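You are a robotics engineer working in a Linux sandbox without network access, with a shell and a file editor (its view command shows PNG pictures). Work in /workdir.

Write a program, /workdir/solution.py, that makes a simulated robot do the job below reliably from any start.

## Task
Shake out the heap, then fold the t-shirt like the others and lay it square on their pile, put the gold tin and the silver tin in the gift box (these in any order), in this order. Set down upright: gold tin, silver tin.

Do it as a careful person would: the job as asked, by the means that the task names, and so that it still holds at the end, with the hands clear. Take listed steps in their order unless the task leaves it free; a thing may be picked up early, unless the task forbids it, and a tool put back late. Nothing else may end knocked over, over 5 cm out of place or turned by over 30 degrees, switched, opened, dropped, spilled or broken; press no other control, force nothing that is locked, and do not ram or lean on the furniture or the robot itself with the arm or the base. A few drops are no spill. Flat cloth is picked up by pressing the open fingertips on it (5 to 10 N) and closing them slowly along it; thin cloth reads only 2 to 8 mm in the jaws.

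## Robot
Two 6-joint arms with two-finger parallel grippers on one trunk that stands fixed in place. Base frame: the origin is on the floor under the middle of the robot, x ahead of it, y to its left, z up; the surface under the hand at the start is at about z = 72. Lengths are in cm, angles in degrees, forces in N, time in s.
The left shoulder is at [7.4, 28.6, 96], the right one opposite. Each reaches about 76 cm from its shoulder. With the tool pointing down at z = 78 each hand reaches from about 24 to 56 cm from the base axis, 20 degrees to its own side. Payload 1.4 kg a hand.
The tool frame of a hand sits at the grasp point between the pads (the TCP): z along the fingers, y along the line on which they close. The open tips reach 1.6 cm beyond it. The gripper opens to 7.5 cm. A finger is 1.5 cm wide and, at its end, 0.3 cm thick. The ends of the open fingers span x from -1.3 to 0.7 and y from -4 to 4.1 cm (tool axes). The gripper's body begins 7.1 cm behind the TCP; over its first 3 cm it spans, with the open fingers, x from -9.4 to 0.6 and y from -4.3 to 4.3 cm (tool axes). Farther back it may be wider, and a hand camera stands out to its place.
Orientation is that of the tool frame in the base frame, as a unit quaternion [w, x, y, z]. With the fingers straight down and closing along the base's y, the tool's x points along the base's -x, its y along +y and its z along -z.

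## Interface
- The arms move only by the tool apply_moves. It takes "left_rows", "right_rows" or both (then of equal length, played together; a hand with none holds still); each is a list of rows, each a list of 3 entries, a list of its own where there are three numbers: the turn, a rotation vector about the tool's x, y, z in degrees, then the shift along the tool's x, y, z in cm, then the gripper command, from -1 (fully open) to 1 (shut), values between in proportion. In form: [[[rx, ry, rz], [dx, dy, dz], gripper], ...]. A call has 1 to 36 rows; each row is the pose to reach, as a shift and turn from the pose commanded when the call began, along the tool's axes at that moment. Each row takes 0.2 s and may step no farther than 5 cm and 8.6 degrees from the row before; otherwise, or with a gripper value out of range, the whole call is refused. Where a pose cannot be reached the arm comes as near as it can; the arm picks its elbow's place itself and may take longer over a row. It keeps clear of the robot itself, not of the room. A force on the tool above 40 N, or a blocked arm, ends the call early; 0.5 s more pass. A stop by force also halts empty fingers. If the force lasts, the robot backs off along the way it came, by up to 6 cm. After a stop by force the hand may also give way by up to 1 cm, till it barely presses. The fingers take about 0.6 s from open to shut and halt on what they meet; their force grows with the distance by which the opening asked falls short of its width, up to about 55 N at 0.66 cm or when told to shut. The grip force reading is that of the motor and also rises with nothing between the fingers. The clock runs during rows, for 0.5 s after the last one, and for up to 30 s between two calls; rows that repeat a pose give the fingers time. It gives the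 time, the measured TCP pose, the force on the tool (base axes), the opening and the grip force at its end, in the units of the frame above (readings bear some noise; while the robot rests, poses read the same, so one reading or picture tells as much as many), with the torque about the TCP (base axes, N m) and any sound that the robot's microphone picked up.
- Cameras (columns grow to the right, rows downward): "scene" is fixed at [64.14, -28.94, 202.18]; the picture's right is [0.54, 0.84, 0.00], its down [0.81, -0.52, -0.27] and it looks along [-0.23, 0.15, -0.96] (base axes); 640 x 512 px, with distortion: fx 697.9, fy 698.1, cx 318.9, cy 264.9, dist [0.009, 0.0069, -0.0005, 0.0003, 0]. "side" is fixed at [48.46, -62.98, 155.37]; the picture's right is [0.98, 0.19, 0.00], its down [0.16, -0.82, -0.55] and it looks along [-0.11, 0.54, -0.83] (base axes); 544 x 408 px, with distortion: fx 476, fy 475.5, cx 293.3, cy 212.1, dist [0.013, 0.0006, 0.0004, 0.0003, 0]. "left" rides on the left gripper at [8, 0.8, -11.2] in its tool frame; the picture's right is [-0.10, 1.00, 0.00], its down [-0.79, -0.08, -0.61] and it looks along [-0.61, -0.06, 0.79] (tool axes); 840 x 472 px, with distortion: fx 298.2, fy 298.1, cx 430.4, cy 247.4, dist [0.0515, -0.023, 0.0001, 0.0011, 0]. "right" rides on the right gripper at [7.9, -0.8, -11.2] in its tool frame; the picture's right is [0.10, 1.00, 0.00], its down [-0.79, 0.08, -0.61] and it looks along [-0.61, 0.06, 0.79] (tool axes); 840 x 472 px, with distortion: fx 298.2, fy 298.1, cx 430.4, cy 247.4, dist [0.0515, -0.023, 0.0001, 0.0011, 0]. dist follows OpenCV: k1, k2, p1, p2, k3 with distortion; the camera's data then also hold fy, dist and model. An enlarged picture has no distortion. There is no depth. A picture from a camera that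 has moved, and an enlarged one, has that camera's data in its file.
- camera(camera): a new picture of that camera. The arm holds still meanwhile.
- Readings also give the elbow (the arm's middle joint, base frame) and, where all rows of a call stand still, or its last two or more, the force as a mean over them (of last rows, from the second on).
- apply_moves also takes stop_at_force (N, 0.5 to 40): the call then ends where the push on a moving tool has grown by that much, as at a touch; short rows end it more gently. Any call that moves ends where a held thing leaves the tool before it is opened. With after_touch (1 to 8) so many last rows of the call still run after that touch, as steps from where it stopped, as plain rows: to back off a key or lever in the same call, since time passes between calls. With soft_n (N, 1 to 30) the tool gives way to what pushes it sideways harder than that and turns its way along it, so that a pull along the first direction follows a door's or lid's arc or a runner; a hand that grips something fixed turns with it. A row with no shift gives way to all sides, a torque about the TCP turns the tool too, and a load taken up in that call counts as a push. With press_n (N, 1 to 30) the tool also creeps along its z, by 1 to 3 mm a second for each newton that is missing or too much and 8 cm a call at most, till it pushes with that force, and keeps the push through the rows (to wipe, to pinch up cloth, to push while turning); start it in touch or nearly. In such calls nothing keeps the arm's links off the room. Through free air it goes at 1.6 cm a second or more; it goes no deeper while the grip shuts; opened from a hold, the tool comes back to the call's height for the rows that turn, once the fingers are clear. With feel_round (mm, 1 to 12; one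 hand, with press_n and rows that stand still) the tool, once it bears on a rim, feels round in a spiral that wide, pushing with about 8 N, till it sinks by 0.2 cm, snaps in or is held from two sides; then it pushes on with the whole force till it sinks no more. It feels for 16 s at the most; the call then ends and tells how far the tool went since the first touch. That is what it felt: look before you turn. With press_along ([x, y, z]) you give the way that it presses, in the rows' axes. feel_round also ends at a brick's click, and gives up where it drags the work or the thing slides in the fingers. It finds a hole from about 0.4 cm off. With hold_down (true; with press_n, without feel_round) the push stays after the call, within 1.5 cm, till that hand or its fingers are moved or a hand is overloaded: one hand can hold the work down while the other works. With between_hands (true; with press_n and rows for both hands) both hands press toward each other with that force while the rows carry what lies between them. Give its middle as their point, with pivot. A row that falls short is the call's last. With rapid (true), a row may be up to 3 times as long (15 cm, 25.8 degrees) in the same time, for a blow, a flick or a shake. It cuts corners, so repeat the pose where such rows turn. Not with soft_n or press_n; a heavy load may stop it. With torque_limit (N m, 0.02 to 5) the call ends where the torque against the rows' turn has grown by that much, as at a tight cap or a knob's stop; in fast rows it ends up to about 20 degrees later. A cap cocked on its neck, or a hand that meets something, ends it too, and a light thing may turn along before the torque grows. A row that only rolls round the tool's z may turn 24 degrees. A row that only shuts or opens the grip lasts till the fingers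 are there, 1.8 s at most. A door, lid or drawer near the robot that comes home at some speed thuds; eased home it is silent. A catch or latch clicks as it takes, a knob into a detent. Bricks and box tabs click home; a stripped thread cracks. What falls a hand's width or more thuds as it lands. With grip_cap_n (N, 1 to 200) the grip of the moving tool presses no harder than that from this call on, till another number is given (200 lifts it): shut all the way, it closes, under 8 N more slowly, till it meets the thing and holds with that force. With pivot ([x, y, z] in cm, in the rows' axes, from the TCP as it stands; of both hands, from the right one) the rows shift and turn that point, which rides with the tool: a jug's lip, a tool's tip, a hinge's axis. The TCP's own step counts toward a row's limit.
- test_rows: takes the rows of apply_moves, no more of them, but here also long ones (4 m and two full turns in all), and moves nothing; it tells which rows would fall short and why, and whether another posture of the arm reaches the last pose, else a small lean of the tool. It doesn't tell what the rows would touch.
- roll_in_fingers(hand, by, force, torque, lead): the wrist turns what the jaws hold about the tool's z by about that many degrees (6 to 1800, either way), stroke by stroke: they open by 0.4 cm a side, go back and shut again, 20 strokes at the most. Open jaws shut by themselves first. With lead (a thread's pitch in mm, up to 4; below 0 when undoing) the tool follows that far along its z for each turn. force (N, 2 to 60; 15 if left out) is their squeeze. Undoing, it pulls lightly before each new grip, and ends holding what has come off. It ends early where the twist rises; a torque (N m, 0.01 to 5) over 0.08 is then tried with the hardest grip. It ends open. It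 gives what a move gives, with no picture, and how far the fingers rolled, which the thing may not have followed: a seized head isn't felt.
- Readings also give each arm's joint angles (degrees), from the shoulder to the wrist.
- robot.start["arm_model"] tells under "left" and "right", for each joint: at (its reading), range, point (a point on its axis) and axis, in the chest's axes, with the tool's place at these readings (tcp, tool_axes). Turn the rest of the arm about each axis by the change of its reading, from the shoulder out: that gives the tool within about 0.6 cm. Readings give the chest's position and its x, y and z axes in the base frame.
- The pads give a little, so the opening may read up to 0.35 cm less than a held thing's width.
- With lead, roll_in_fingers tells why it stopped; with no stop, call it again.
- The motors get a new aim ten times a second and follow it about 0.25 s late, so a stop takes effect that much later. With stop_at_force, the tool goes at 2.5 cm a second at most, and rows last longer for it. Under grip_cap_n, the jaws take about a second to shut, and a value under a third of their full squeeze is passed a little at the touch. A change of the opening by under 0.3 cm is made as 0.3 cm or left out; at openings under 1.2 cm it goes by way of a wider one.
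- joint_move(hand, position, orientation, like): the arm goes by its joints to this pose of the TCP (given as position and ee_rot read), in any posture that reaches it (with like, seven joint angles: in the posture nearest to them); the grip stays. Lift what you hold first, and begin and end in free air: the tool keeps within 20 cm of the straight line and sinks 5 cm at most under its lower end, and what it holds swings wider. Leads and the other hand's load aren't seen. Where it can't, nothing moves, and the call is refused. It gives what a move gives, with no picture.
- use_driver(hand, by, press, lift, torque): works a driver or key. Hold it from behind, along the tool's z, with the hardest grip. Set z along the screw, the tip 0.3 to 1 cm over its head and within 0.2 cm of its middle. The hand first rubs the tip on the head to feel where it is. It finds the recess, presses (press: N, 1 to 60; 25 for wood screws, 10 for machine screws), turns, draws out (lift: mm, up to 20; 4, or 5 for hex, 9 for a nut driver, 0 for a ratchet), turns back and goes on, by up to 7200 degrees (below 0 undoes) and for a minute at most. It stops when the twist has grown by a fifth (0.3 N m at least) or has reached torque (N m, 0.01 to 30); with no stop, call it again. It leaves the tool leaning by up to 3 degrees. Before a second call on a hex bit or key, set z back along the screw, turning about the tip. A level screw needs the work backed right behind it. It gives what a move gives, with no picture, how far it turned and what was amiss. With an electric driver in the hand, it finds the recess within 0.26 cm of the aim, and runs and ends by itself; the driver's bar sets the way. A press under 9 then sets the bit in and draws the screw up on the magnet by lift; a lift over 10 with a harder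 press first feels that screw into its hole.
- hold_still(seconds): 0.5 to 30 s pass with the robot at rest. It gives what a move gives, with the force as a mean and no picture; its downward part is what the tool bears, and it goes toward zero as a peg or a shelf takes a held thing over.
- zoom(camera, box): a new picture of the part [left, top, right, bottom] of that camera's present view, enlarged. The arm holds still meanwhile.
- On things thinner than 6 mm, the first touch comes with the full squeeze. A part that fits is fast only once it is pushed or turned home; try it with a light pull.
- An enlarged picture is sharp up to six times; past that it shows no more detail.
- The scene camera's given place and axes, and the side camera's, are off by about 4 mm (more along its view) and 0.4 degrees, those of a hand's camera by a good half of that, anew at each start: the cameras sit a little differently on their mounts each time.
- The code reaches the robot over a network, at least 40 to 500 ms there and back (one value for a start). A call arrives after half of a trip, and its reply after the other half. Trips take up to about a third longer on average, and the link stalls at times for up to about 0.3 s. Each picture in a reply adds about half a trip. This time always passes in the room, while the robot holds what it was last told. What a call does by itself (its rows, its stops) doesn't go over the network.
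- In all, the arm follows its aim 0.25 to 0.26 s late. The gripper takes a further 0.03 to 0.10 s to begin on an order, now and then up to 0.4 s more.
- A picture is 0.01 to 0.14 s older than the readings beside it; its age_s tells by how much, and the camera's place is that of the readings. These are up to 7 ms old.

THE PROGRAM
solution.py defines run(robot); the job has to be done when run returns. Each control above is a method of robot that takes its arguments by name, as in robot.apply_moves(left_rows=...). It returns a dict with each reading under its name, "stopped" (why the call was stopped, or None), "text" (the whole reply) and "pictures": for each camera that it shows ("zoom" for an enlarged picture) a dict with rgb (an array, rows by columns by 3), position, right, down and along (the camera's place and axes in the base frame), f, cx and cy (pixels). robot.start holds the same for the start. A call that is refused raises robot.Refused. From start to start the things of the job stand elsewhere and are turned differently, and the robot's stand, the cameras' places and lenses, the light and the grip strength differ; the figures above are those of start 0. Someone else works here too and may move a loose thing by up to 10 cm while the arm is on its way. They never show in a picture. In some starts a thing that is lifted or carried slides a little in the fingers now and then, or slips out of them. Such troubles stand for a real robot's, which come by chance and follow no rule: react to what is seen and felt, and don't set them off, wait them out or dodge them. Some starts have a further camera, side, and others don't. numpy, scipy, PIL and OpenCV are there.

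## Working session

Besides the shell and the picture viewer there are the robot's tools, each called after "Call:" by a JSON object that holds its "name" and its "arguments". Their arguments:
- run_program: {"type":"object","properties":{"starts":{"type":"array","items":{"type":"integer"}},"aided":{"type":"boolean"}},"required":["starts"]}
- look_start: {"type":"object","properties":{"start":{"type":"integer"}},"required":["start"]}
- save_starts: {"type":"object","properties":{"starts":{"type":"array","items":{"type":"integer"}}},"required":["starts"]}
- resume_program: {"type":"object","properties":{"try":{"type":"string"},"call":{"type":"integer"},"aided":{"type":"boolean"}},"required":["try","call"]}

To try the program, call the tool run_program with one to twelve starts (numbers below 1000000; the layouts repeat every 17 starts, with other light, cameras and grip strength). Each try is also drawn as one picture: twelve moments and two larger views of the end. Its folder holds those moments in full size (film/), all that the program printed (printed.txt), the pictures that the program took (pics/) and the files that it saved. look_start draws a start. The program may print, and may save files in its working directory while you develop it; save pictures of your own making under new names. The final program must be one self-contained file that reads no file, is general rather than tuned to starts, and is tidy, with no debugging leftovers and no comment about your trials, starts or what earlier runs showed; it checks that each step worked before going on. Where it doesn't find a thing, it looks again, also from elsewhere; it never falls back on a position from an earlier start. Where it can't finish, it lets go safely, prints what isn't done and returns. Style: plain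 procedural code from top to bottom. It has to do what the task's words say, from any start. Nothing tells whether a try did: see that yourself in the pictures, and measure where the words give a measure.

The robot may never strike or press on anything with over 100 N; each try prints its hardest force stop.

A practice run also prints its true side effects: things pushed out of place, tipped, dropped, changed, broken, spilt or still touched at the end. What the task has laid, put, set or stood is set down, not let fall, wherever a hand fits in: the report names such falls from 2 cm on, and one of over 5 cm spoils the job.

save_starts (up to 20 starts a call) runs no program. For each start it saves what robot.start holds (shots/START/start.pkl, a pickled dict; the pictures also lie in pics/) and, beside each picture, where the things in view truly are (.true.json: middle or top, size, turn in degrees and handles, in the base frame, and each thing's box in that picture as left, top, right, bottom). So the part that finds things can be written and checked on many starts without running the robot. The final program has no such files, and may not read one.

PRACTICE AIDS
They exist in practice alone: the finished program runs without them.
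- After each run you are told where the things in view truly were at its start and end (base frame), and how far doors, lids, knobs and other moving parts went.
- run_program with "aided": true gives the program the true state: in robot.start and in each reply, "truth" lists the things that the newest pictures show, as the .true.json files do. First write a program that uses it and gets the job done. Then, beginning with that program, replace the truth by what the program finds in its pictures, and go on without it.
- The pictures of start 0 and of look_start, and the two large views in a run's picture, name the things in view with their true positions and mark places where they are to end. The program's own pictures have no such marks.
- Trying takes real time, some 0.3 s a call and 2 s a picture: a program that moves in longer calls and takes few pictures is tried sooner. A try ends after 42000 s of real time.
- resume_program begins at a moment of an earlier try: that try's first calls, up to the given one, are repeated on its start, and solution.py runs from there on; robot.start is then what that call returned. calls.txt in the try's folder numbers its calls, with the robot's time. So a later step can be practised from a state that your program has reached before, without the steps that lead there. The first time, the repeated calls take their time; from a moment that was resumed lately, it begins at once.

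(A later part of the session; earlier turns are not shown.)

```bash
cd /workdir && cat src/e_pile.py src/t1.py src/t2.py src/x_debug.py
```

```text
# ---------------------------------------------------------------------- pile
# Only one hand reaches the pile. A fingertip pressed on the near margin of its
# board draws it between the arms like a trailer, and pushes it back afterwards.

HITCH, AXLE = 13.8, 35.0


def hitch_of(board):
    return board[0] - HITCH * unit(board[1])


def trailed(hitch, angle, end):
    """The board's direction after its hitch has gone straight to the end."""
    way = heading(end - hitch)
    slew = math.tan(math.radians(wrap(angle - way)) / 2) * math.exp(distance(hitch, end) / AXLE)
    return angle + wrap(way + 2 * math.degrees(math.atan(slew)) - angle)


def board_stroke(board, goal):
    """Places of the hitch with the board's directions: a turn on the spot, then a stretch toward the goal."""
    axle, end = hitch_of(board) + AXLE * unit(board[1]), hitch_of(goal)
    choices = []
    for turn in range(-15, 16):
        angle = board[1] + turn
        start = axle - AXLE * unit(angle)
        for veer in range(-60, 61, 6):
            stop = start + min(13, distance(start, end) + abs(veer) / 6) * unit(heading(end - start) + veer)
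            miss = trailed(stop, trailed(start, angle, stop), end) - goal[1]
            choices.append((miss ** 2 + 0.6 * turn ** 2 + 12 * (distance(start, stop) + distance(stop, end)), angle, start, stop))
    _, angle, start, stop = min(choices, key=lambda choice: choice[0])
    return ([(axle - AXLE * unit(a), a) for a in np.linspace(board[1], angle, 3)]
            + [(hitch, trailed(start, angle, hitch)) for hitch in np.linspace(start, stop, 6)[1:]])


def find_board(picture, board, least=0.012):
    view = top_view(picture, BOARD_TOP)
    shown = known(view) & ~morph(teal(view) | badge(view), cv2.MORPH_DILATE, 0.5)
    shown &= depth_in(MAP, *board, BOARD_SIZE) > -9
    score = shown * (2.0 * ochre(view) - 1) * np.exp(-distance(MAP, picture['position']) / 25)
    expected = 0.0002 * np.clip(depth_in(MAP, *board, BOARD_SIZE), -9, 9)
    fit = fit_rectangle(score + expected, BOARD_SIZE, board[0], 7, board[1] + np.arange(-25, 26, 5), None)
    log('board', board[:2], fit[:2], 100 * fit[2])
    dump('board', view, lines=[turned(np.array([(1, 1), (1, -1), (-1, -1), (-1, 1)]) * BOARD_SIZE / 2, fit[1]) + fit[0]], box=(board[0][0] - 25, board[0][0] + 25, board[0][1] - 25, board[0][1] + 25))
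    return fit[:2] if fit[2] > least else None


def finger_at(hitch, angle, side, lean, z):
    """The shut fingertip at the hitch, flat side to the pile and leaning away from it."""
    aslant = np.clip(outward('right', hitch) - angle, -50, 50)
    return tips_on(at('right', (*hitch, z + 1.7), angle + aslant, lean / unit(aslant)[0], side - aslant, 0), z)


def drag_board(robot, board, stroke):
    """One brisk stroke, since the fingertip creeps on the board while it is under load."""
    hitch, inward = hitch_of(board), unit(board[1])
    side = min((-90, 90), key=lambda side: max(abs(a + side - outward('right', spot)) for spot, a in stroke))
    way = unit(heading(stroke[-1][0] - stroke[0][0]))
    pushing = way @ inward
    lean = 20 + 3.5 * pushing

    def finger(depth, z):
        return finger_at(hitch + depth * inward, board[1], side, lean, z)

    def depth_seen():
        seen = find_board(snap(robot, 'right'), board, 0) or board
        return np.clip((hitch_of(seen) - hitch) @ unit(seen[1]), -2, 2)

    move(robot, {'right': finger(-1.7, PILE_TOP + 4), 'rows': 3})
    move(robot, {'right': finger(-0.7, BOARD_TOP + 2)}, step=2)
    depth = depth_seen() + 0.3 - 0.2 * pushing
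    start = finger(depth, BOARD_TOP)
    move(robot, {'right': start}, {'right': pressing('right', start, 3)}, step=1)
    level = BOARD_TOP + position('right')[2] - start[Z]
    if level < BOARD_TOP + 2 and depth - depth_seen() > -0.9:
        stroke = stroke + [(stroke[-1][0] + (2.6 - pushing) * way, stroke[-1][1])]
        poses = [finger_at(spot + depth * inward, angle, side, lean, level) for spot, angle in stroke]
        force = 8 - 2.5 * way @ unit(start[BEARING])
        play(robot, plan([{'right': pressing('right', pose, force)} for pose in poses[1:]]
                         + [{'rows': 1}, {'right': shifted(poses[-2], (0, 0, 1)), 'rows': 2}], 3, 7))
        place['pile'] = (stroke[-3][0] + HITCH * unit(stroke[-3][1]), stroke[-3][1])
    move(robot, {'right': here('right', (*-unit(place['pile'][1]), 4))}, lifted(13, 'right'), step=3)


def slide_board(robot, goal, leeway):
    for _ in range(16):
        hitch = hitch_of(place['pile'])
        spot = hitch - max(4, distance(hitch, (6, -30)) - 47) * unit(outward('right', hitch))
        go(robot, lifted(max(0, 88 - position('right')[2]), 'right'), {'right': at('right', (*spot, 88), opening=7.5)})
        seen = find_board(snap(robot, 'right'), place['pile'])
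        place['pile'] = seen or locate_pile(robot)
        if seen and distance(hitch_of(seen), hitch) < 6:
            place.setdefault('pile home', seen)
            if distance(seen[0], goal[0]) < leeway and abs(seen[1] - goal[1]) < 4 * leeway:
                return
            drag_board(robot, seen, board_stroke(seen, goal))
    raise Failed('the board with the pile did not get to its place')


def pile_for(robot, hand, picture, pile, pose):
    """The pile's middle in the readings of a hand that stands at this pose, by a look at the board's corner under it."""
    board = find_board(picture, place['pile'])
    go(robot, {hand: shifted(pose, (0, 0, 9), 7.5)}, {hand: shifted(pose, (0, 0, 3), 7.5)})
    seen = board and find_board(snap(robot, hand), board)
    park(robot, hand)
    if not seen:
        return pile[0] + misfit[hand]
    return pile[0] + seen[0] + turned(pose[:2] - board[0], seen[1] - board[1]) - pose[:2]


def take_packet(robot):
    """Takes both ends of the folded shirt's near edge."""
    view, shirt = see_shirt(robot)
    middle, angle, length = straight_edge(shirt, ASLANT - 90)
    foot = end_of(shirt, middle - 4 * unit(angle), angle - 90)
    grips = {'left': (2.0, 2.2, 0), 'right': (20.0, 2.2, 0)}
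    log('packet', middle, angle, length, foot)
    for hand in ('right', 'left'):
        spot = end_of(shirt, foot + grips[hand][0] * unit(angle + 90), angle)
        yaw = max(angle + 90, outward(hand, spot) - 100)
        pinch(robot, view, {hand: on_table(hand, spot, yaw, 38 if hand == 'left' else 0)}, 5)
    return grips


def lay_on_pile(robot):
    picture = snap(robot, 'scene')
    pile = find_pile(picture, place['pile'][0]) or place['pile']
    centres = {}
    for hand in HANDS:
        corner = pile[0] + turned((-9 * SIDE[hand], -8), pile[1])
        centres[hand] = pile_for(robot, hand, picture, pile, tips_on(facing(hand, (*corner, PILE_TOP + 3), pile[1]), PILE_TOP))
    log('pile', pile, centres)
    grips = take_packet(robot)
    carry(robot, *({hand: facing(hand, position(hand) + by, ASLANT, 50 if hand == 'left' else 0) for hand in HANDS}
                   for by in ((0, 0, 8), (6, 0, 40))), step=3)
    fold_sides(robot, grips, centres, pile[1], PILE_TOP)


def shift_heap(robot, to):
    take_heap(robot)
    move(robot, lifted(20, 'right'), {'right': at('right', (*to, 122))}, {'right': at('right', (*to, 78))})
    let_go(robot, 'right'); park(robot, 'right')


def tell():
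    log('TRUE', [(k[-7:], t['centre'][:2], t['yaw']) for k, t in TRUTH.items() if k.startswith('folded') or 'board' in k])


def board_test(robot):
    global find_board
    fb = find_board
    def find_board(*a): r = fb(*a); tell(); return r
    try:
        survey(robot)
        log('tray', place['tray'], 'edge', place['slant'], place['edge'])
        if abs(place['slant']) < 10:
            place['pile'] = locate_pile(robot)[:2]; log('pile', place['pile']); park(robot, 'right')
            clear_table(robot); log('middle', place['middle'])
            shift_heap(robot, (46, 0))
            slide_board(robot, (np.array([44, place['middle'] - 22]), -65), 3); park(robot, 'right')
            picture = snap(robot, 'scene')
            pile = find_pile(picture, place['pile'][0]); log('scene pile', pile)
            for hand in HANDS:
                corner = pile[0] + turned((-9 * SIDE[hand], -8), pile[1])
                pose = tips_on(facing(hand, (*corner, PILE_TOP + 3), pile[1]), PILE_TOP)
                log('pile for', hand, pile_for(robot, hand, picture, pile, pose))
            slide_board(robot, place['pile home'], 2); park(robot, 'right')
            shift_heap(robot, (48, -33))
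            slide_tray(robot, place['tray home'], 2.5); log('tray', place['tray'])
        park(robot, *HANDS)
        for kind in ('gold', 'silver'):
            put_tin_in_box(robot, kind)
    except Failed as trouble:
        print('Not done:', trouble)


def run(robot):
    robot = Spy(robot); reading.update(robot.start)
    for hand in HANDS: take_measured_pose(hand)
    if START in (8, 12, 28):
        return board_test(robot)
    try:
        survey(robot)
        log('tray', place['tray'], 'edge', place['slant'], place['edge'])
        place['pile'] = locate_pile(robot); park(robot, 'right')
        clear_table(robot); log('middle', place['middle'])
        take_heap(robot)
        while True:
            try:
                fold_on_table(robot)
                break
            except Failed as trouble:
                log('TROUBLE', str(trouble))
        see_shirt(robot)
        slide_board(robot, (np.array([44, place['middle'] - 22]), -65), 3); park(robot, 'right')
        lay_on_pile(robot)
        dump('laid', top_view(snap(robot, 'scene'), PILE_TOP + 1))
        slide_board(robot, place['pile home'], 2); park(robot, 'right')
    except (Failed, TimeoutError) as trouble:
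        print('Not done:', trouble)


def run(robot):
    robot = Spy(robot); reading.update(robot.start)
    import pickle, glob
    d = pickle.load(open(sorted(glob.glob('/workdir/runs/035_start12/d_*.pkl'))[-1], 'rb')); place.update(d['place'])
    aimed['left'] = parked('left', 3); aimed['right'] = np.array([38.7, -24.6, 87.0, 9, 0, 0, 7.5])
    reading.update(robot.hold_still(seconds=0.5))
    def board():
        t = TRUTH['t-shirt board']; return np.array(t['centre'][:2]), t['yaw'] + 90
    b = (np.array([50.0, -53.3]), -70)
    for way, force, step, lean, depth in ((-1, 12, 1.5, 17, 1.7), (1, 5, 1.5, 24, 1), (-1, 12, 3, 17, 1.7), (1, 5, 3, 24, 1), (-1, 15, 2, 17, 1.7), (1, 3, 2, 24, 1), (-1, 9, 2, 17, 1.7), (1, 8, 2, 24, 1)):
        hitch = hitch_of(b); spot = hitch - 3 * unit(outward('right', hitch))
        move(robot, {'right': at('right', (*spot, 87), opening=7.5)})
        b = find_board(snap(robot, 'right'), b)
        def finger(hitch, z):
            aslant = np.clip(outward('right', hitch) - b[1], -50, 50)
            return tips_on(at('right', (*hitch, z + 1.7), b[1] + aslant, lean / unit(aslant)[0], 90 - aslant, 0), z)
        hitch = b[0] - 14.5 * unit(b[1])
        move(robot, {'right': shifted(finger(hitch, BOARD_TOP), (*-unit(b[1]), 8)), 'rows': 3})
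        move(robot, {'right': finger(hitch, BOARD_TOP + 2)}, step=2)
        c = find_board(snap(robot, 'right'), b) or b
        off = (hitch_of(c) - hitch_of(b)) @ unit(c[1])
        hitch = b[0] + (off - 15 + depth) * unit(b[1]); start = finger(hitch, BOARD_TOP)
        b0, s0 = hitch_of(board()), [np.array(TRUTH['folded teal t-shirt %d' % i]['centre'][:2]) - board()[0] for i in (0, 2)]
        move(robot, {'right': start}, {'right': pressing('right', start, 3)}, step=1)
        level = BOARD_TOP + position('right')[2] - start[Z]
        snap(robot, 'right'); p0 = position('right')[:2]; log('STEP a', way, force)
        play(robot, plan([{'right': pressing('right', finger(hitch + way * s * unit(b[1]), level), force)} for s in (2, 16)], step, 6))
        snap(robot, 'right')
        log('STEP b', way, force, step, 'off', off, 'level', level, 'finger', turned(position('right')[:2] - p0, -b[1]), 'board', turned(hitch_of(board()) - b0, -b[1]), 'F', turned(reading['right_ft_force'][:2], -b[1]), reading['right_ft_force'][2], 'slabs', [turned(np.array(TRUTH['folded teal t-shirt %d' % i]['centre'][:2]) - board()[0] - s, -b[1]) for i, s in zip((0, 2), s0)])
        play(robot, plan([{'right': shifted(finger(hitch + way * 13 * unit(b[1]), level), (*-unit(b[1]), 3)), 'rows': 3}], 1.5, 6))
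        move(robot, lifted(10, 'right'), step=3)
        snap(robot, 'right'); b = board()


import os, time
START = int(os.getcwd().split('start')[-1].split('_')[0]) if 'start' in os.getcwd() else 0
_LOG = open('log.txt', 'w')
NCALL = [0]
LIMIT = [3600]
TRUTH = {}
def log(*a):
    def f(v):
        if isinstance(v, (np.ndarray, float, np.floating)): return np.round(np.asarray(v, float), 2 if np.ndim(v) == 0 else 1).tolist()
        if isinstance(v, (tuple, list)): return [f(x) for x in v]
        if isinstance(v, dict): return {k: f(x) for k, x in v.items()}
        return v
    print(*[f(v) for v in a], file=_LOG, flush=True)
def note_truth(r):
    for t in r.get('truth', []) if isinstance(r.get('truth'), list) else []:
        if 'centre' in t: TRUTH[t['name'] + (' %d' % round((t['centre'][2] - 73.6) / 2.1) if t['name'].startswith('folded') else '')] = t
def shirt_truth():
    return TRUTH.get('teal promo t-shirt', {})
def which(p):
    if 'own_corners' not in shirt_truth(): return None
    c = np.array(shirt_truth()['own_corners']); d = np.linalg.norm(c[:, :len(p)] - p, axis=1)
    return 'HHSS'[d.argmin()] + '%d:%.0f' % (d.argmin(), d.min())
class Spy:
    def __init__(s, robot):
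        s.robot = robot; s.start = robot.start; s.Refused = robot.Refused; s.t0 = time.time(); note_truth(robot.start)
    def __getattr__(s, name):
        def call(**k):
            import sys
            f = sys._getframe(1); names = []
            while f and f.f_code.co_name != 'run':
                if f.f_code.co_name not in ('play', 'move', 'go', 'snap', 'overview', '<listcomp>', '<dictcomp>'): names.append(f.f_code.co_name)
                f = f.f_back
            if time.time() - s.t0 > LIMIT[0]: raise TimeoutError('time')
            r = getattr(s.robot, name)(**k); NCALL[0] += 1; note_truth(r)
            tag = '%d %s' % (NCALL[0], '<'.join(names[:2]))
            if name == 'apply_moves':
                parts = []
                for h in HANDS:
                    if h + '_rows' in k:
                        w, x, y, z = r[h + '_ee_rot']
                        e = np.degrees((Rotation.from_quat([x, y, z, w]).inv() * Rotation.from_matrix(rotation(aimed[h]))).magnitude())
                        parts.append('%s %s e%s %.0f° F%s w%.2f' % (h[0], ','.join('%.1f' % v for v in aimed[h][:3]) + ',' + ','.join('%.0f' % v for v in aimed[h][3:6]), ','.join('%.1f' % v for v in np.array(r[h + '_position']) - aimed[h][:3]), e, ','.join('%.0f' % v for v in r[h + '_ft_force']), r[h + '_grip_width']))
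                log(tag, 't=%.0f/%.0f' % (r['time'], time.time() - s.t0), ' | '.join(parts))
                extra = [l for l in r['text'].split('\n') if not l.startswith(('time', 'left_', 'right_', 'chest', 'truth')) and 'joints allow' not in l and 'stops so far' not in l]
                if extra or r['stopped']: log('    TEXT', (r['stopped'] or '')[:110], ' | '.join(extra)[:300])
            else:
                t = shirt_truth()
                log(tag, k.get('camera', name), *([np.array(t['own_corners']).round().astype(int).tolist(), 'neck', t.get('neck'), 'open', t.get('lies_open')] if t and k.get('camera') == 'scene' and 'own_corners' in t else []))
            return r
        return call
def dump(name, view, masks=(), points=(), box=(10, 95, -75, 45), lines=()):
    im = np.clip(np.nan_to_num(view) * 215, 0, 255).astype(np.uint8)[:, :, ::-1].copy()
    px = lambda p: (int((p[1] + 110) * PIXELS), int((p[0] + 40) * PIXELS))
    a, b = px((box[0], box[2])), px((box[1], box[3]))
    if box == (10, 95, -75, 45):
        import pickle
        with open('d_%03d_%s.pkl' % (NCALL[0], name), 'wb') as f:
            pickle.dump({'view': np.float16(view[a[1]:b[1], a[0]:b[0]]), 'truth': shirt_truth(), 'place': place, 'aimed': aimed, 'reading': {k: v for k, v in reading.items() if k not in ('pictures', 'truth', 'text')}}, f)
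    for m, c in zip(masks, ((0, 255, 255), (255, 0, 255), (0, 128, 255))):
        cv2.drawContours(im, cv2.findContours(m.astype(np.uint8), cv2.RETR_LIST, cv2.CHAIN_APPROX_NONE)[0], -1, c, 1)
    for p in points: cv2.circle(im, px(p), 4, (0, 0, 255), -1)
    for P in lines: cv2.polylines(im, [np.array([px(p) for p in P])], True, (0, 0, 255), 1)
    t = shirt_truth()
    if 'own_corners' in t:
        for i, p in enumerate(t['own_corners']): cv2.circle(im, px(p), 3, (255, 128, 0) if i < 2 else (255, 255, 255), -1)
        if t.get('neck'): cv2.circle(im, px(t['neck']), 3, (0, 255, 0), -1)
    cv2.imwrite('v_%03d_%s.png' % (NCALL[0], name), im[max(a[1], 0):b[1], max(a[0], 0):b[0]][::-1, ::-1])
```

```bash
cd /workdir && cat src/b_vision.py src/c_things.py
```

```text
# ------------------------------------------------------------------ vision
# Pictures are redrawn as maps of a level plane; what a camera doesn't show is NaN.

PIXELS = 4
MAP_X, MAP_Y = np.meshgrid(np.arange(-40, 100, 1 / PIXELS), np.arange(-110, 70, 1 / PIXELS), indexing='ij')
MAP = np.stack([MAP_X, MAP_Y], -1).astype(np.float32)


def turned(points, degrees):
    c, s = unit(degrees)
    return np.asarray(points, float) @ np.array([[c, s], [-s, c]])


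def distance(a, b):
    return np.linalg.norm(np.asarray(a)[..., :2] - np.asarray(b)[..., :2], axis=-1)


def project(picture, points):
    offset = np.asarray(points, np.float32) - np.float32(picture['position'])
    depth = offset @ np.float32(picture['along'])
    depth = np.where(depth < 1, np.nan, depth)
    x, y = offset @ np.float32(picture['right']) / depth, offset @ np.float32(picture['down']) / depth
    k1, k2, p1, p2, k3 = picture.get('dist', (0, 0, 0, 0, 0))
    r2 = x * x + y * y
    scale = np.where(r2 > 3.2, np.nan, 1 + r2 * (k1 + r2 * (k2 + r2 * k3)))
    u = x * scale + 2 * p1 * x * y + p2 * (r2 + 2 * x * x)
    v = y * scale + p1 * (r2 + 2 * y * y) + 2 * p2 * x * y
    return np.stack([picture['cx'] + picture['f'] * u, picture['cy'] + picture.get('fy', picture['f']) * v], -1)


def balanced(rgb):
    """The colours scaled so that the light table is white."""
    rgb = cv2.GaussianBlur(rgb, (0, 0), 0.7).astype(np.float32)
    some = rgb[::4, ::4].reshape(-1, 3)
    some = some[some.min(1) > 0.6 * some.max(1)]
    return rgb / np.median(some[some.sum(1) >= np.percentile(some.sum(1), 60)], 0)


def blank_gripper(picture, hand):
    half = gap(hand) / 2
    finger = [(0.9, -0.2, 1.9), (0.9, 0.5, 1.9), (-1.5, -0.2, 1.9), (1, 3.4, -5), (1, -0.3, -6), (-5, -0.3, -4)]
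    parts = [[(x, side * (half + y), z) for x, y, z in finger] for side in (1, -1)]
    parts.append([(x, side * max(4.6, half + 3.2), z) for side in (1, -1) for x, z in ((1, -5.8), (-1, -9), (-6, -4))])
    for part in parts:
        pixels = project(picture, position(hand) + np.array(part) @ measured_axes(hand).T)
        outline = cv2.convexHull(np.int32(pixels[~np.isnan(pixels).any(1)]))
        cv2.fillConvexPoly(picture['colour'], outline, (np.nan,) * 3)


def snap(robot, camera):
    picture = dict(robot.camera(camera=camera)['pictures'][camera])
    picture['colour'] = balanced(picture['rgb'])
    if camera in HANDS:
        blank_gripper(picture, camera)
    return picture


def top_view(picture, z):
    pixels = project(picture, np.dstack([MAP, np.full_like(MAP[..., 0], z)]))
    return cv2.remap(picture['colour'], np.nan_to_num(pixels, nan=-99).astype(np.float32), None, cv2.INTER_LINEAR,
                     borderValue=(np.nan,) * 3)


def known(view):
    return ~np.isnan(view[..., 0])


def teal(view):
    r, g, b = np.moveaxis(view, -1, 0)
    return (g - r > 0.18 * (g + r)) & (b > 0.8 * g) & (b < 1.2 * g) & (g > 0.05)


def red(view):
    r, g, b = np.moveaxis(view, -1, 0)
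    return (r > 1.7 * g) & (r > 1.7 * b) & (g < 1.45 * b) & (r > 0.12)


def ochre(view):
    """The gold tin, the wooden board and the badge on the shirts."""
    r, g, b = np.moveaxis(view, -1, 0)
    return (r > 1.45 * b) & (g > 1.2 * b) & (r > 1.03 * g) & (r < 1.7 * g) & (r > 0.15)


def pale(view, least=0.6):
    return (view.min(-1) > 0.75 * view.max(-1)) & (view.mean(-1) > least)


def morph(mask, operation, radius):
    size = 2 * int(round(radius * PIXELS)) + 1
    disc = cv2.getStructuringElement(cv2.MORPH_ELLIPSE, (size, size))
    return cv2.morphologyEx(mask.astype(np.uint8), operation, disc) > 0


def patches(mask, least):
    """The connected patches of at least that area, largest first, with their holes filled."""
    outlines = cv2.findContours(mask.astype(np.uint8), cv2.RETR_EXTERNAL, cv2.CHAIN_APPROX_NONE)[0]
    outlines = [o for o in outlines if cv2.contourArea(o) >= least * PIXELS ** 2]
    return [cv2.drawContours(np.zeros(mask.shape, np.uint8), [o], -1, 1, -1) > 0
            for o in sorted(outlines, key=cv2.contourArea, reverse=True)]


def sample(image, points):
    index = np.round((np.asarray(points) - MAP[0, 0]) * PIXELS).astype(int)
    return image[np.clip(index[..., 0], 0, image.shape[0] - 1), np.clip(index[..., 1], 0, image.shape[1] - 1)]


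def grid(reach):
    steps = np.arange(-int(reach * PIXELS), int(reach * PIXELS) + 1) / PIXELS
    return np.stack(np.meshgrid(steps, steps, indexing='ij'), -1)


def depth_in(points, centre, angle, size):
    """How far the points lie inside a rectangle; below zero outside it."""
    return np.min(np.array(size) / 2 - abs(turned(points - np.asarray(centre), -angle)), -1)


def fit_rectangle(score, size, near, reach, angles, band=1.5):
    """The centre, angle and quality of the rectangle with most score inside and least outside its border.

    Only a band along the border counts; with none, the whole inside does.
    """
    offsets = grid(int(math.hypot(*size) / 2 + 2))
    near = np.round(np.asarray(near[:2], float) * PIXELS) / PIXELS
    window = np.nan_to_num(sample(score, near + grid(offsets.max() + reach))).astype(np.float32)

    def best_at(angle):
        depth = depth_in(offsets, (0, 0), angle, size)
        kernel = np.float32(np.clip(3 * depth, -1, 1) * np.clip(band - abs(depth), 0, 1) if band else depth > 0)
        response = cv2.matchTemplate(window, kernel, cv2.TM_CCORR) / abs(kernel).sum()
        return near + grid(reach).reshape(-1, 2)[response.argmax()], float(angle), float(response.max())

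    rough = max(map(best_at, angles), key=lambda fit: fit[2])
    return max(map(best_at, rough[1] + np.arange(-3, 3.1, 0.5)), key=lambda fit: fit[2])


# ------------------------------------------------------ tray, box and tins

TRAY_SIZE, TRAY_FLOOR = (27.0, 15.0), 72.4
BOX_SIZE, BOX_FLOOR, BOX_RIM = (12.5, 12.5), 72.8, 77.4
TIN_RADIUS, TIN_HEIGHT = 2.05, 5.8


def footprint(picture, colour, low, high):
    """1 under an upright thing of this colour, -1 beside it and 0 where the picture doesn't tell."""
    views = [top_view(picture, z) for z in (low, high)]
    beside = (known(views[0]) & ~colour(views[0])) | (known(views[1]) & ~colour(views[1]))
    return (colour(views[0]) & colour(views[1])).astype(np.float32) - beside


def find_box(picture, near=None):
    score = footprint(picture, red, TRAY_FLOOR + 0.2, BOX_RIM)
    guesses = [MAP[patch].mean(0) for patch in patches(score > 0, 40)[:4]] if near is None else [near]
    fits = [fit_rectangle(score, BOX_SIZE, guess, 11, range(-45, 45, 5)) for guess in guesses]
    best = max(fits, key=lambda fit: fit[2], default=None)
    return best if best and best[2] > (0.62 if near is None else 0.35) else None


def find_tray(picture, near, angles):
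    view = top_view(picture, TRAY_FLOOR + 0.3)
    around = view.mean(-1)[(distance(MAP, near) < 24) & pale(view, 0.3)]
    light = np.percentile(around, 70) if len(around) else 1
    score = np.clip((0.68 - view.mean(-1) / light) / 0.15, -1, 1) * (view.min(-1) > 0.6 * view.max(-1))
    fit = fit_rectangle(score, TRAY_SIZE, near, 12, angles)
    return fit if fit[2] > 0.25 else None


def find_tin(picture, kind, near, reach):
    """The middle of the gold or the silver tin, from the outline of its lid, sides and foot, or None."""
    eye, lid = np.array(picture['position']), TRAY_FLOOR + TIN_HEIGHT
    view = top_view(picture, lid)
    slopes = np.stack(np.gradient(cv2.GaussianBlur(np.log(view + 0.1), (0, 0), 0.6), axis=(0, 1)), -1)
    spots = np.round(np.asarray(near[:2]) * PIXELS) / PIXELS + grid(reach)

    def edge(angle, depth):
        points = eye[:2] + (spots + TIN_RADIUS * unit(angle) - eye[:2]) * (eye[2] - lid) / (eye[2] - lid + depth)
        slope = np.nan_to_num(sample(slopes, points))
        across, along = (np.linalg.norm(slope @ unit(angle + turn), axis=-1) for turn in (0, 90))
        return (across - along) / (np.hypot(across, along) + 0.05)

    outline = [(angle, 0) for angle in range(0, 360, 15)]
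    if eye[2] < lid + 30:
        front = heading(eye[:2] - near[:2])
        outline += [(front + side * 80, depth) for side in (1, -1) for depth in (1, 2, 3, 4, 5)]
        outline += [(front + angle, TIN_HEIGHT) for angle in range(-75, 76, 15)]
    colour = ochre(view) if kind == 'gold' else pale(view, 0.15 if eye[2] < lid + 30 else 0.42)
    share = np.mean([sample(colour, spots + 1.4 * unit(angle)) for angle in range(0, 360, 30)], 0)
    score = np.mean([edge(*point) for point in outline], 0) * np.clip(share / 0.6, 0, 1)
    log('tin', kind, score.max())
    return spots[score > 0.95 * score.max()].mean(0) if score.max() > 0.25 else None


def find_edge(view, tray):
    """The direction across the table's near edge and the edge's distance from the robot's axis."""
    shade = np.where(pale(view, 0.2), np.log(view.mean(-1) + 0.05), np.nan)
    along = np.arange(-45, 45, 0.5)[:, None]
    steps = []
    for angle in range(round(tray[1]) - 28, round(tray[1]) + 29):
        across = tray[0] @ unit(angle) + np.arange(-32, -10, 0.25)[:, None, None]
        lines = sample(shade, across * unit(angle) + (along + tray[0] @ unit(angle + 90)) * unit(angle + 90))
        rises = np.clip(np.minimum(lines[6:], lines[5:-1]) - np.maximum(lines[:-6], lines[1:-5]), -0.2, 0.2)
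        seam = np.clip(lines[5:-1] - np.fmin(lines[2:-4], lines[3:-3]), 0, 0.2)
        score = np.nansum((rises + seam) * (lines[6:] > -0.35), 1)
        steps.append((score.max(), angle, float(across[score.argmax() + 3, 0, 0])))
    return max(steps)[1:]


# ----------------------------------------------------------- pile and table

PILE_SIZE, PILE_TOP = (24.4, 21.5), 78.8
BOARD_SIZE, BOARD_TOP = (30.0, 25.0), 72.6


def cloth_colour(view):
    """The shirts' teal with their print."""
    plain = teal(view)
    return plain | (known(view) & morph(plain, cv2.MORPH_CLOSE, 0.75))


def badge(view):
    return morph(ochre(view) & morph(teal(view), cv2.MORPH_CLOSE, 5), cv2.MORPH_OPEN, 0.5)


def find_pile(picture, near=None):
    """The middle of the pile and the direction from its badge to its collar, or None."""
    score = footprint(picture, lambda view: cloth_colour(view) | badge(view), BOARD_TOP + 1, PILE_TOP - 1)
    if near is None:
        board = morph(ochre(top_view(picture, BOARD_TOP)), cv2.MORPH_OPEN, 0.25)
        found = patches(score > 0, 200)
        if not found:
            return None
        near = MAP[max(found, key=lambda patch: (morph(patch, cv2.MORPH_DILATE, 5) & ~patch & board).sum())].mean(0)
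    centre, angle, quality = fit_rectangle(score, (23, 23), near, 9, range(-45, 45, 5))
    mark = badge(top_view(picture, PILE_TOP)) & (depth_in(MAP, centre, angle, (23, 23)) > 0)
    if quality < 0.2 or mark.sum() < 4 * PIXELS ** 2:
        return None
    upward = heading(centre - MAP[mark].mean(0))
    return fit_rectangle(score, PILE_SIZE, centre, 3, upward + wrap(angle - upward, 90) + np.arange(-5, 6, 5))


def arm_shadow(picture, z):
    """The part of the map that the arms hide from a fixed camera."""
    shadow = np.zeros(MAP_X.shape, np.uint8)
    eye = np.array(picture['position'])
    for hand in HANDS:
        axes = measured_axes(hand)
        wrist = position(hand) - 4.4 * axes[:, 0] - 14 * axes[:, 2]
        elbow = np.array(reading[hand + '_elbow'])
        chain = [(6, 30 * SIDE[hand], 96), elbow, wrist - 8 * axes[:, 2], wrist, wrist + axes @ (12, 0, 2)]
        for point in np.vstack([np.linspace(a, b, 10) for a, b in zip(chain, chain[1:])]):
            scale = (eye[2] - z) / max(eye[2] - point[2], 10)
            row, column = (eye[:2] + (point[:2] - eye[:2]) * scale - MAP[0, 0]) * PIXELS
            cv2.circle(shadow, (int(column), int(row)), int(6 * scale * PIXELS), 1, -1)
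    return shadow > 0


def overview(robot, z, wanted):
    """The scene camera's map, filled in from the side camera where it lacks something wanted."""
    view = np.full((*MAP_X.shape, 3), np.nan, np.float32)
    for camera in ('scene', 'side'):
        if camera in place['cameras'] and (wanted & ~known(view)).sum() > 8 * PIXELS ** 2:
            picture = snap(robot, camera)
            more = top_view(picture, z)
            fresh = ~known(view) & (~arm_shadow(picture, z) | cloth_colour(more) | badge(more))
            view[fresh] = more[fresh]
    return view


# ------------------------------------------------------------------ survey

def look_at(robot, hand, spot, height=29):
    """A picture from a hand that stands back from the spot, so that its fingers don't hide it."""
    bearing = outward(hand, spot)
    out = np.clip(distance(spot, (6, 30 * SIDE[hand])) - 0.6 * height, 26, 50)
    pose = at(hand, (*(np.array([6, 30 * SIDE[hand]]) + out * unit(bearing)), TABLE + height), bearing, 20, 0, 7.5)
    move(robot, {hand: here(hand, (0, 0, max(0, 88 - position(hand)[2])))}, {hand: pose})
    return snap(robot, hand)


def locate_tray(robot, near=None):
    """The tray's middle and the direction from its tins to its box."""
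    for camera in ('scene', 'left', 'right'):
        picture = snap(robot, camera) if camera == 'scene' else look_at(robot, camera, (45, 0) if near is None else near)
        box = find_box(picture)
        guess = box[0] if box else near
        tray = None if guess is None else find_tray(picture, guess, range(-90, 90, 5))
        if camera in HANDS:
            park(robot, camera)
        if tray:
            return tray
    raise Failed('the tray was not found')


def locate_pile(robot):
    for bearing in (-45, -15, -80, -115):
        picture = look_at(robot, 'right', (6, -30) + 52 * unit(bearing))
        rough = find_pile(picture)
        pile = rough and find_pile(look_at(robot, 'right', rough[0]), rough[0])
        if pile:
            return pile[:2]
    raise Failed('the pile was not found')


def survey(robot):
    """Finds the tray, the table's edge, the pile and what else stands in the way."""
    place['cameras'] = list(robot.start['pictures'])
    park(robot, *HANDS)
    tray = place['tray'] = locate_tray(robot)
    place['tray home'] = rim_of((tray[0], max(tray[1], -9)))
    place['slant'], place['edge'] = find_edge(top_view(snap(robot, 'scene'), TABLE), tray)
    table = MAP @ unit(place['slant']) > place['edge'] + 2
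    view = overview(robot, TABLE + 1.5, table & (MAP_X < 85) & (MAP_Y > 0) & (MAP_Y < 45))
    view = np.where(np.isnan(view), top_view(look_at(robot, 'left', (55, 28), 40), TABLE + 1.5), view)
    view = np.where(np.isnan(view), top_view(look_at(robot, 'left', (36, 26), 36), TABLE + 1.5), view)
    things = morph(known(view) & ~pale(view, 0.42) & ~cloth_colour(view), cv2.MORPH_OPEN, 0.75)
    things &= table & (depth_in(MAP, *tray[:2], TRAY_SIZE) < -3) & (MAP_Y > tray[0][1])
    place['things'] = MAP[::3, ::3][things[::3, ::3]]
    dump('survey', view, [things])
    park(robot, 'left')


# -------------------------------------------------------------------- tray

RIM = (0.2 - TRAY_SIZE[0] / 2, 0)


def rim_of(tray):
    """The place on the near rim where the tray is held, and the tray's direction."""
    return np.array([*(tray[0] + turned(RIM, tray[1])), tray[1]])


def tray_passes(start, end, room):
    """Whether the tray clears the other things while its rim goes straight from start to end."""
    return not any((depth_in(place['things'], rim[:2] - turned(RIM, rim[2]), rim[2], TRAY_SIZE) > -room).any()
                   for rim in np.linspace(start, end, 9)[1:])


def tray_route(start, end):
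    """The rim's way round the other things, with one bend as far to the left as may be."""
    low, high = sorted((start[1], end[1]))
    for room in (1.5, 0.5):
        for y in np.arange(high, low - 0.1, -1.5):
            bend = np.array([max(start[0], end[0]), y, 0])
            if tray_passes(start, bend, room) and tray_passes(bend, end, room):
                return [bend, end]
    return None


def tray_parking():
    """A free place for the tray's rim, as far from the middle of the table as the left arm reaches."""
    spots = [np.array([x, y, 0]) for x in np.arange(40, 63, 1.5) for y in np.arange(8, 38, 1.5)
             if distance((x, y), (6, 30)) < 56]
    for spot in sorted(spots, key=lambda spot: -spot[1] - 0.25 * spot[0]):
        if tray_passes(spot, spot, 2.5) and tray_route(rim_of(place['tray']), spot):
            return spot
    raise Failed('there is no free place for the tray')


def slide_tray(robot, goal, leeway):
    """Takes the tray by its near rim and slides it till the rim is at the goal."""
    def pose(rim, lift=0, opening=None):
        tilt = np.interp(rim[0], (20, 28), (-16, -0.1))
        return tips_on(at('left', (*rim[:2], TABLE + 3), max(rim[2], -9), tilt, -90, opening), TRAY_FLOOR + lift)

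    for _ in range(7):
        rim = start = rim_of(place['tray'])
        if distance(place['tray'][0], goal[:2] - turned(RIM, goal[2])) < leeway and abs(rim[2] - goal[2]) < 9:
            return
        for _ in range(3):
            move(robot, {'left': pose(rim, 14, 7.5)}, {'left': pose(rim, 7, 7.5)})
            seen = find_tray(snap(robot, 'left'), place['tray'][0], np.arange(-40, 41, 5) + rim[2])
            place['tray'] = seen or place['tray']
            rim, before = rim_of(place['tray']), rim
            if distance(rim, before) < 3:
                break
        end = goal + (rim - start) * (1, 1, 0) * (distance(rim, start) < 3)
        pressed = pressing('left', pose(rim, 0, 3), 3)
        move(robot, {'left': pose(rim, 6.5, 3), 'rows': 3}, {'left': pose(rim, 2.5, 3)})
        move(robot, {'left': pose(rim, 0, 3)}, {'left': pressed}, {'left': shifted(pressed, opening=0), 'rows': 4},
             {'left': pose(rim, 0.5, 0)}, step=1.2)
        if 0.1 < gap('left') < 0.8:
            legs = [{'left': pose(bend + end - goal, 0.6)} for bend in tray_route(rim + goal - end, goal) or [goal]]
            if move(robot, *legs, step=2, turn=4):
                move(robot, {**legs[-1], 'rows': 2})
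        held = np.array([*position('left')[:2], aimed['left'][BEARING] + aimed['left'][ROLL] + 90])
        let_go(robot, 'left')
        park(robot, 'left')
        place['tray'] = locate_tray(robot, held[:2] - turned(RIM, held[2]))
        log('tray', place['tray'], goal)
    raise Failed('the tray did not get to its place')


def clear_table(robot):
    """Slides the tray aside, which leaves room for the shirt between the arms."""
    slide_tray(robot, tray_parking(), 4.5)
    things = place['things'][place['things'][:, 0] < 68]
    place['middle'] = np.clip(things[:, 1].min(initial=place['tray'][0][1] - TRAY_SIZE[1] / 2) - 28, -17, -10)


# -------------------------------------------------------------------- tins

def locate_tin(robot, kind):
    centre = place['tray'][0]
    for camera in ('scene', 'left', 'right'):
        picture = snap(robot, camera) if camera == 'scene' else look_at(robot, camera, centre)
        tin, box = find_tin(picture, kind, centre, 22), find_box(picture)
        if camera in HANDS:
            park(robot, camera)
        if tin is not None and box:
            return tin, box, find_tin(picture, 'silver' if kind == 'gold' else 'gold', centre, 22)
    raise Failed('the %s tin was not found' % kind)


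def in_box(tin, box):
    return tin is not None and depth_in(tin, *box[:2], BOX_SIZE) > 1


def grip_bearings(hand, tin, box, other):
    """Bearings, first those at which the open fingers pass farthest from the box and the other tin."""
    def room(bearing):
        fingers = np.array([tin + side * 3.8 * unit(bearing + 90) for side in (1, -1)])
        from_tin = 9 if other is None else distance(fingers, other).min() - TIN_RADIUS
        return min(2.5, from_tin, -depth_in(fingers, *box[:2], BOX_SIZE).max())

    straight = outward(hand, tin)
    return sorted(straight + np.arange(-100, 101, 10), key=lambda bearing: abs(bearing - straight) / 80 - room(bearing))


def put_tin_in_box(robot, kind):
    grip = TRAY_FLOOR + TIN_HEIGHT - 1
    for _ in range(5):
        tin, box, other = locate_tin(robot, kind)
        if in_box(tin, box):
            return
        hand = min(HANDS, key=lambda hand: distance(box[0], (6, 30 * SIDE[hand])))
        bearing = outward(hand, box[0])
        spread = 7 / (1.6 + abs(unit(bearing - box[1])).max())
        offset = spread * unit(bearing)
        if in_box(other, box):
            offset = max((offset, -offset), key=lambda offset: distance(box[0] + offset, other))
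        tilt = max(0, *(at(hand, (*spot, grip + 7))[TILT] for spot in (tin, box[0] + offset)))

        def pose(spot, z, yaw, opening=np.nan):
            return np.array([*spot, z, yaw, tilt, 0, opening])

        bearings = [b for b in grip_bearings(hand, tin, box, other) if joint_margin(hand, pose(tin, grip + 5, b)) > 6]
        taking = next((b for b in bearings if reaches(robot, hand, pose(tin - (0.5, 0), grip - 0.5, b))), bearing)
        move(robot, {hand: pose(tin, grip + 12, taking, 7.5)}, {hand: pose(tin, grip + 5, taking)})
        seen = find_tin(snap(robot, hand), kind, tin, 3.5)
        if seen is not None:
            move(robot, {hand: pose(seen, grip + 4, taking, 6.8)}, {hand: pose(seen, grip, taking)}, step=2)
        if seen is not None and np.linalg.norm(position(hand) - (*seen, grip)) < 1.3:
            move(robot, {hand: here(hand, opening=0), 'rows': 5}, grip_cap_n=25)
            taken_at = position(hand)[2]
            if abs(gap(hand) - 2 * TIN_RADIUS) < 0.7 and move(
                    robot, {hand: here(hand, (0, 0, 7))}, {hand: pose(box[0] + offset, taken_at + 7, bearing)}, step=2.5):
                box = find_box(snap(robot, hand), box[0]) or box
                move(robot, {hand: pose(box[0] + offset, taken_at + 6.5, bearing)})
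                down = pose(box[0] + offset, taken_at + BOX_FLOOR - TRAY_FLOOR, bearing)
                move(robot, {hand: down}, {hand: pressing(hand, down, 2)}, step=1.5)
            move(robot, {hand: here(hand, opening=max(5.4, gap(hand)))}, grip_cap_n=200)
            move(robot, {hand: here(hand, (0, 0, 8))}, step=2.5)
        park(robot, hand)
    raise Failed('the %s tin did not get into the box' % kind)
```

```bash
cd /workdir && cat lg.sh; W=260 ./lg.sh 038 11 134 156; echo; W=260 ./lg.sh 038 11 186 230
```

```text
#!/bin/bash
# lg.sh RUN START [from] [to]
awk -v a=${3:-0} -v b=${4:-9999} '/^[0-9]+ /{n=$1} n>=a&&n<=b' runs/$1_start$2/log.txt | sed -E 's/ scene \[\[.*/ scene/; s/<[a-z_<>]+//; s/ t=[0-9]+\/[0-9]+//; s/ (left|right) hand out of reach, approached as far as the arm can: row [0-9]+//; s/\|? ?stops so far.*N//' | grep -v "^    TEXT *$" | cut -c1-${W:-170}
134 see_shirt scene
HALF [60.8, -12.6] 13.93 35.45 [23.0, 23.38, 22.5]
side line [58.9, -2.9] [39.5, -7.7] [58.1, -13.3]
135 pinch l 58.1,-1.8,78.3,-76,50,0 e0.8,0.4,1.9 2° F-1,1,1 w7.49
136 measure_misfit left
misfit left [58.4, -3.0] [-0.8, -2.2] 26.75
137 pinch l 57.4,-4.0,75.8,-76,50,0 e0.1,-0.1,-0.2 2° F1,-0,0 w5.04
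138 pinch l 57.4,-4.0,75.8,-76,50,0 e-0.0,-0.7,-0.5 3° F-1,-0,1 w0.36
139 pinch r 38.9,-7.8,78.8,14,22,0 e0.3,0.0,1.1 1° F-0,0,-0 w7.49
140 measure_misfit right
misfit right [39.5, -7.7] [2.0, 1.0] 12.96
141 pinch r 40.9,-6.8,76.3,14,22,0 e-0.5,-0.4,-0.4 0° F-1,-1,1 w6.99
142 pinch r 40.9,-6.8,76.3,14,22,0 e-0.0,-0.1,-1.0 1° F1,0,-1 w0.68
143 carry l 50.1,-1.8,100.0,-36,38,6 e-0.7,0.6,-2.0 1° F-1,1,-0 w0.36 | r 41.9,-16.2,100.0,21,22,39 e0.1,0.6,-0.2 1° F0,1,-2 w0.68
144 carry l 39.5,0.8,113.9,-41,38,61 e0.4,-0.1,0.5 1° F1,-2,1 w0.36 | r 45.8,-17.4,111.5,18,28,92 e-0.2,0.4,1.1 1° F1,0,1 w0.68
145 carry l 55.5,6.3,95.0,-26,30,46 e-0.7,-0.5,1.1 1° F-2,-0,-1 w0.36 | r 61.8,-11.6,92.5,18,30,92 e-0.5,0.3,-0.2 2° F-3,-1,-1 w0.68
146 carry l 55.5,6.3,95.0,-26,30,46 e0.2,-0.1,0.5 2° F0,-1,-1 w0.36 | r 61.8,-11.6,92.5,18,30,92 e0.3,0.2,0.3 2° F-4,0,-0 w0.68
147 fold_sides side
148 carry l 36.8,-0.9,75.2,-45,26,65 e1.5,-0.4,0.6 4° F1,-0,1 w0.36 | r 45.6,-17.0,75.4,18,0,92 e1.0,-0.4,-0.2 2° F2,2,-0 w0.68
149 carry l 36.8,-0.9,74.9,-45,26,65 e0.7,-0.5,0.4 5° F4,0,4 w0.36 | r 45.6,-17.0,75.1,18,0,92 e0.1,-0.3,-0.0 1° F0,0,2 w0.68
150 fold_sides side
151 fold_sides l 37.5,-1.4,75.3,-45,26,65 e0.3,-0.1,0.3 6° F0,1,1 w2.47 | r 45.7,-17.3,75.1,18,0,92 e-0.2,-0.2,-0.0 1° F1,0,-0 w2.47
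    TEXT  (row 1: the arm can't take that pose from this posture; short by 0.0 cm and 5.0 degrees)
152 fold_sides l 36.6,-0.3,79.2,-45,26,65 e-2.6,2.0,-2.8 2° F0,-0,-2 w2.47 | r 45.6,-17.5,79.0,18,0,92 e-0.9,-0.3,-0.7 1° F0,0,-1 w2.47
153 park l 26.0,42.0,100.0,31,6,0 e0.6,-0.5,1.0 1° F-2,-0,-1 w2.47 | r 22.0,-54.0,100.0,-56,8,0 e0.3,0.2,0.6 1° F0,1,-2 w2.47
154 see_shirt scene
155 slide_board r 33.9,-67.8,88.0,-54,8,0 e-0.2,-0.3,0.4 0° F-3,3,-0 w7.49
156 slide_board right
board [[54.8, -74.2], 16.5] [[56.2, -72.5], 17.0] 8.17

186 depth_seen right
board [[46.5, -44.2], -46.09] [[48.5, -43.5], -48.09] 2.86
187 drag_board r 36.2,-35.0,73.8,-9,20,53 e0.2,-0.0,0.3 1° F-2,2,6 w0.00
188 depth_seen right
board [[46.5, -44.2], -46.09] [[39.5, -51.2], -70.09] 0.43
189 drag_board r 38.2,-27.3,75.0,-6,28,40 e-0.5,-0.2,-0.6 1° F0,1,-1 w0.00
190 drag_board r 37.7,-27.5,87.5,-6,28,40 e-0.1,0.0,-0.3 1° F-1,0,-0 w0.00
191 slide_board r 34.2,-28.1,88.0,4,0,0 e0.1,0.0,0.5 1° F-2,-0,0 w7.49
192 slide_board right
board [[46.2, -39.0], -54.3] [[47.5, -38.8], -53.3] 8.03
193 drag_board r 37.5,-26.3,84.5,-3,26,40 e0.1,-0.0,-0.1 1° F-0,1,0 w0.00
194 drag_board r 38.1,-27.1,76.3,-3,26,40 e0.3,0.1,0.7 1° F0,0,2 w0.00
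195 depth_seen right
board [[47.5, -38.8], -53.3] [[40.5, -43.8], -81.3] 0.11
196 drag_board r 39.0,-29.8,73.7,-3,23,40 e0.1,0.6,0.4 1° F-3,2,9 w0.00
197 depth_seen right
board [[47.5, -38.8], -53.3] [[40.5, -44.8], -77.3] 0.97
198 drag_board r 39.0,-28.5,75.1,-3,26,40 e-0.8,-0.0,-0.9 1° F-1,1,-1 w0.00
199 drag_board r 38.1,-28.5,87.2,-3,26,40 e0.3,0.1,0.0 1° F-0,0,-1 w0.00
200 slide_board r 34.4,-27.1,88.0,6,0,0 e0.2,-0.1,0.5 1° F-1,0,-0 w7.46
201 slide_board right
board [[46.7, -37.8], -53.1] [[46.8, -38.0], -53.6] 8.45
202 park r 22.0,-54.0,100.0,-56,8,0 e-0.0,0.0,-0.2 1° F0,0,0 w7.46
203 lay_on_pile scene
board [[46.8, -38.0], -53.6] [[46.2, -39.5], -57.1] 5.07
204 pile_for l 34.2,-33.7,82.8,-66,66,7 e0.4,0.2,0.3 1° F-0,2,0 w7.46
205 pile_for left
board [[46.2, -39.5], -57.1] [[43.8, -46.5], -51.1] 9.27
206 park l 26.0,42.0,100.0,31,6,0 e-0.6,0.0,-0.4 1° F-1,-1,-1 w7.46
board [[46.8, -38.0], -53.6] [[46.2, -39.5], -57.1] 5.07
207 pile_for r 43.9,-50.6,83.7,-28,0,-31 e0.3,-0.4,0.8 1° F0,-0,1 w7.46
208 pile_for right
board [[46.2, -39.5], -57.1] [[44.2, -38.0], -52.1] 1.76
209 park r 22.0,-54.0,100.0,-56,8,0 e-0.0,-0.1,-0.8 1° F1,-1,0 w7.46
pile [[46.2, -38.8], -59.5, 0.48] {'left': [43.2, -47.0], 'right': [45.2, -37.4]}
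210 see_shirt scene
packet [37.0, -11.9] -153.03 19.38 [35.4, -0.1]
211 pinch r 41.0,-19.7,78.9,-63,0,0 e0.0,0.3,0.7 1° F-1,-0,1 w7.46
212 measure_misfit right
misfit right [41.0, -19.7] [-0.8, 0.5] 28.56
213 pinch r 40.3,-19.2,76.4,-63,0,0 e0.2,-0.1,-0.1 1° F-0,-1,1 w4.97
214 pinch r 40.3,-19.2,76.4,-63,0,0 e-0.8,0.2,-1.1 1° F0,0,-1 w0.18
215 pinch l 32.3,-2.8,78.6,-63,38,0 e0.5,-0.1,0.6 1° F-0,1,0 w7.46
216 measure_misfit left
misfit left [32.8, -3.7] [-1.0, -2.8] 61.65
217 pinch l 31.3,-5.5,76.1,-63,38,0 e-0.3,0.2,-0.2 0° F-1,1,0 w5.02
218 pinch l 31.3,-5.5,76.1,-63,38,0 e0.7,-0.9,-0.2 2° F0,-0,2 w0.47
219 carry l 38.1,-6.4,115.9,-49,52,-21 e-1.0,0.3,-0.7 1° F-1,2,-2 w0.44 | r 45.5,-19.0,115.2,16,34,-86 e0.3,0.2,0.5 0° F-2,0,-3 w0.18
220 carry l 32.0,-40.6,119.3,-70,26,10 e1.5,6.0,-1.4 64° F-1,2,-0 w0.44 | r 42.9,-47.5,119.0,-25,46,-34 e0.5,4.3,-0.4 6° F-1,0,-1 w0.18
    TEXT  (row 11: the arm is stretched; short by 0.4 cm and 8.0 degrees)
```

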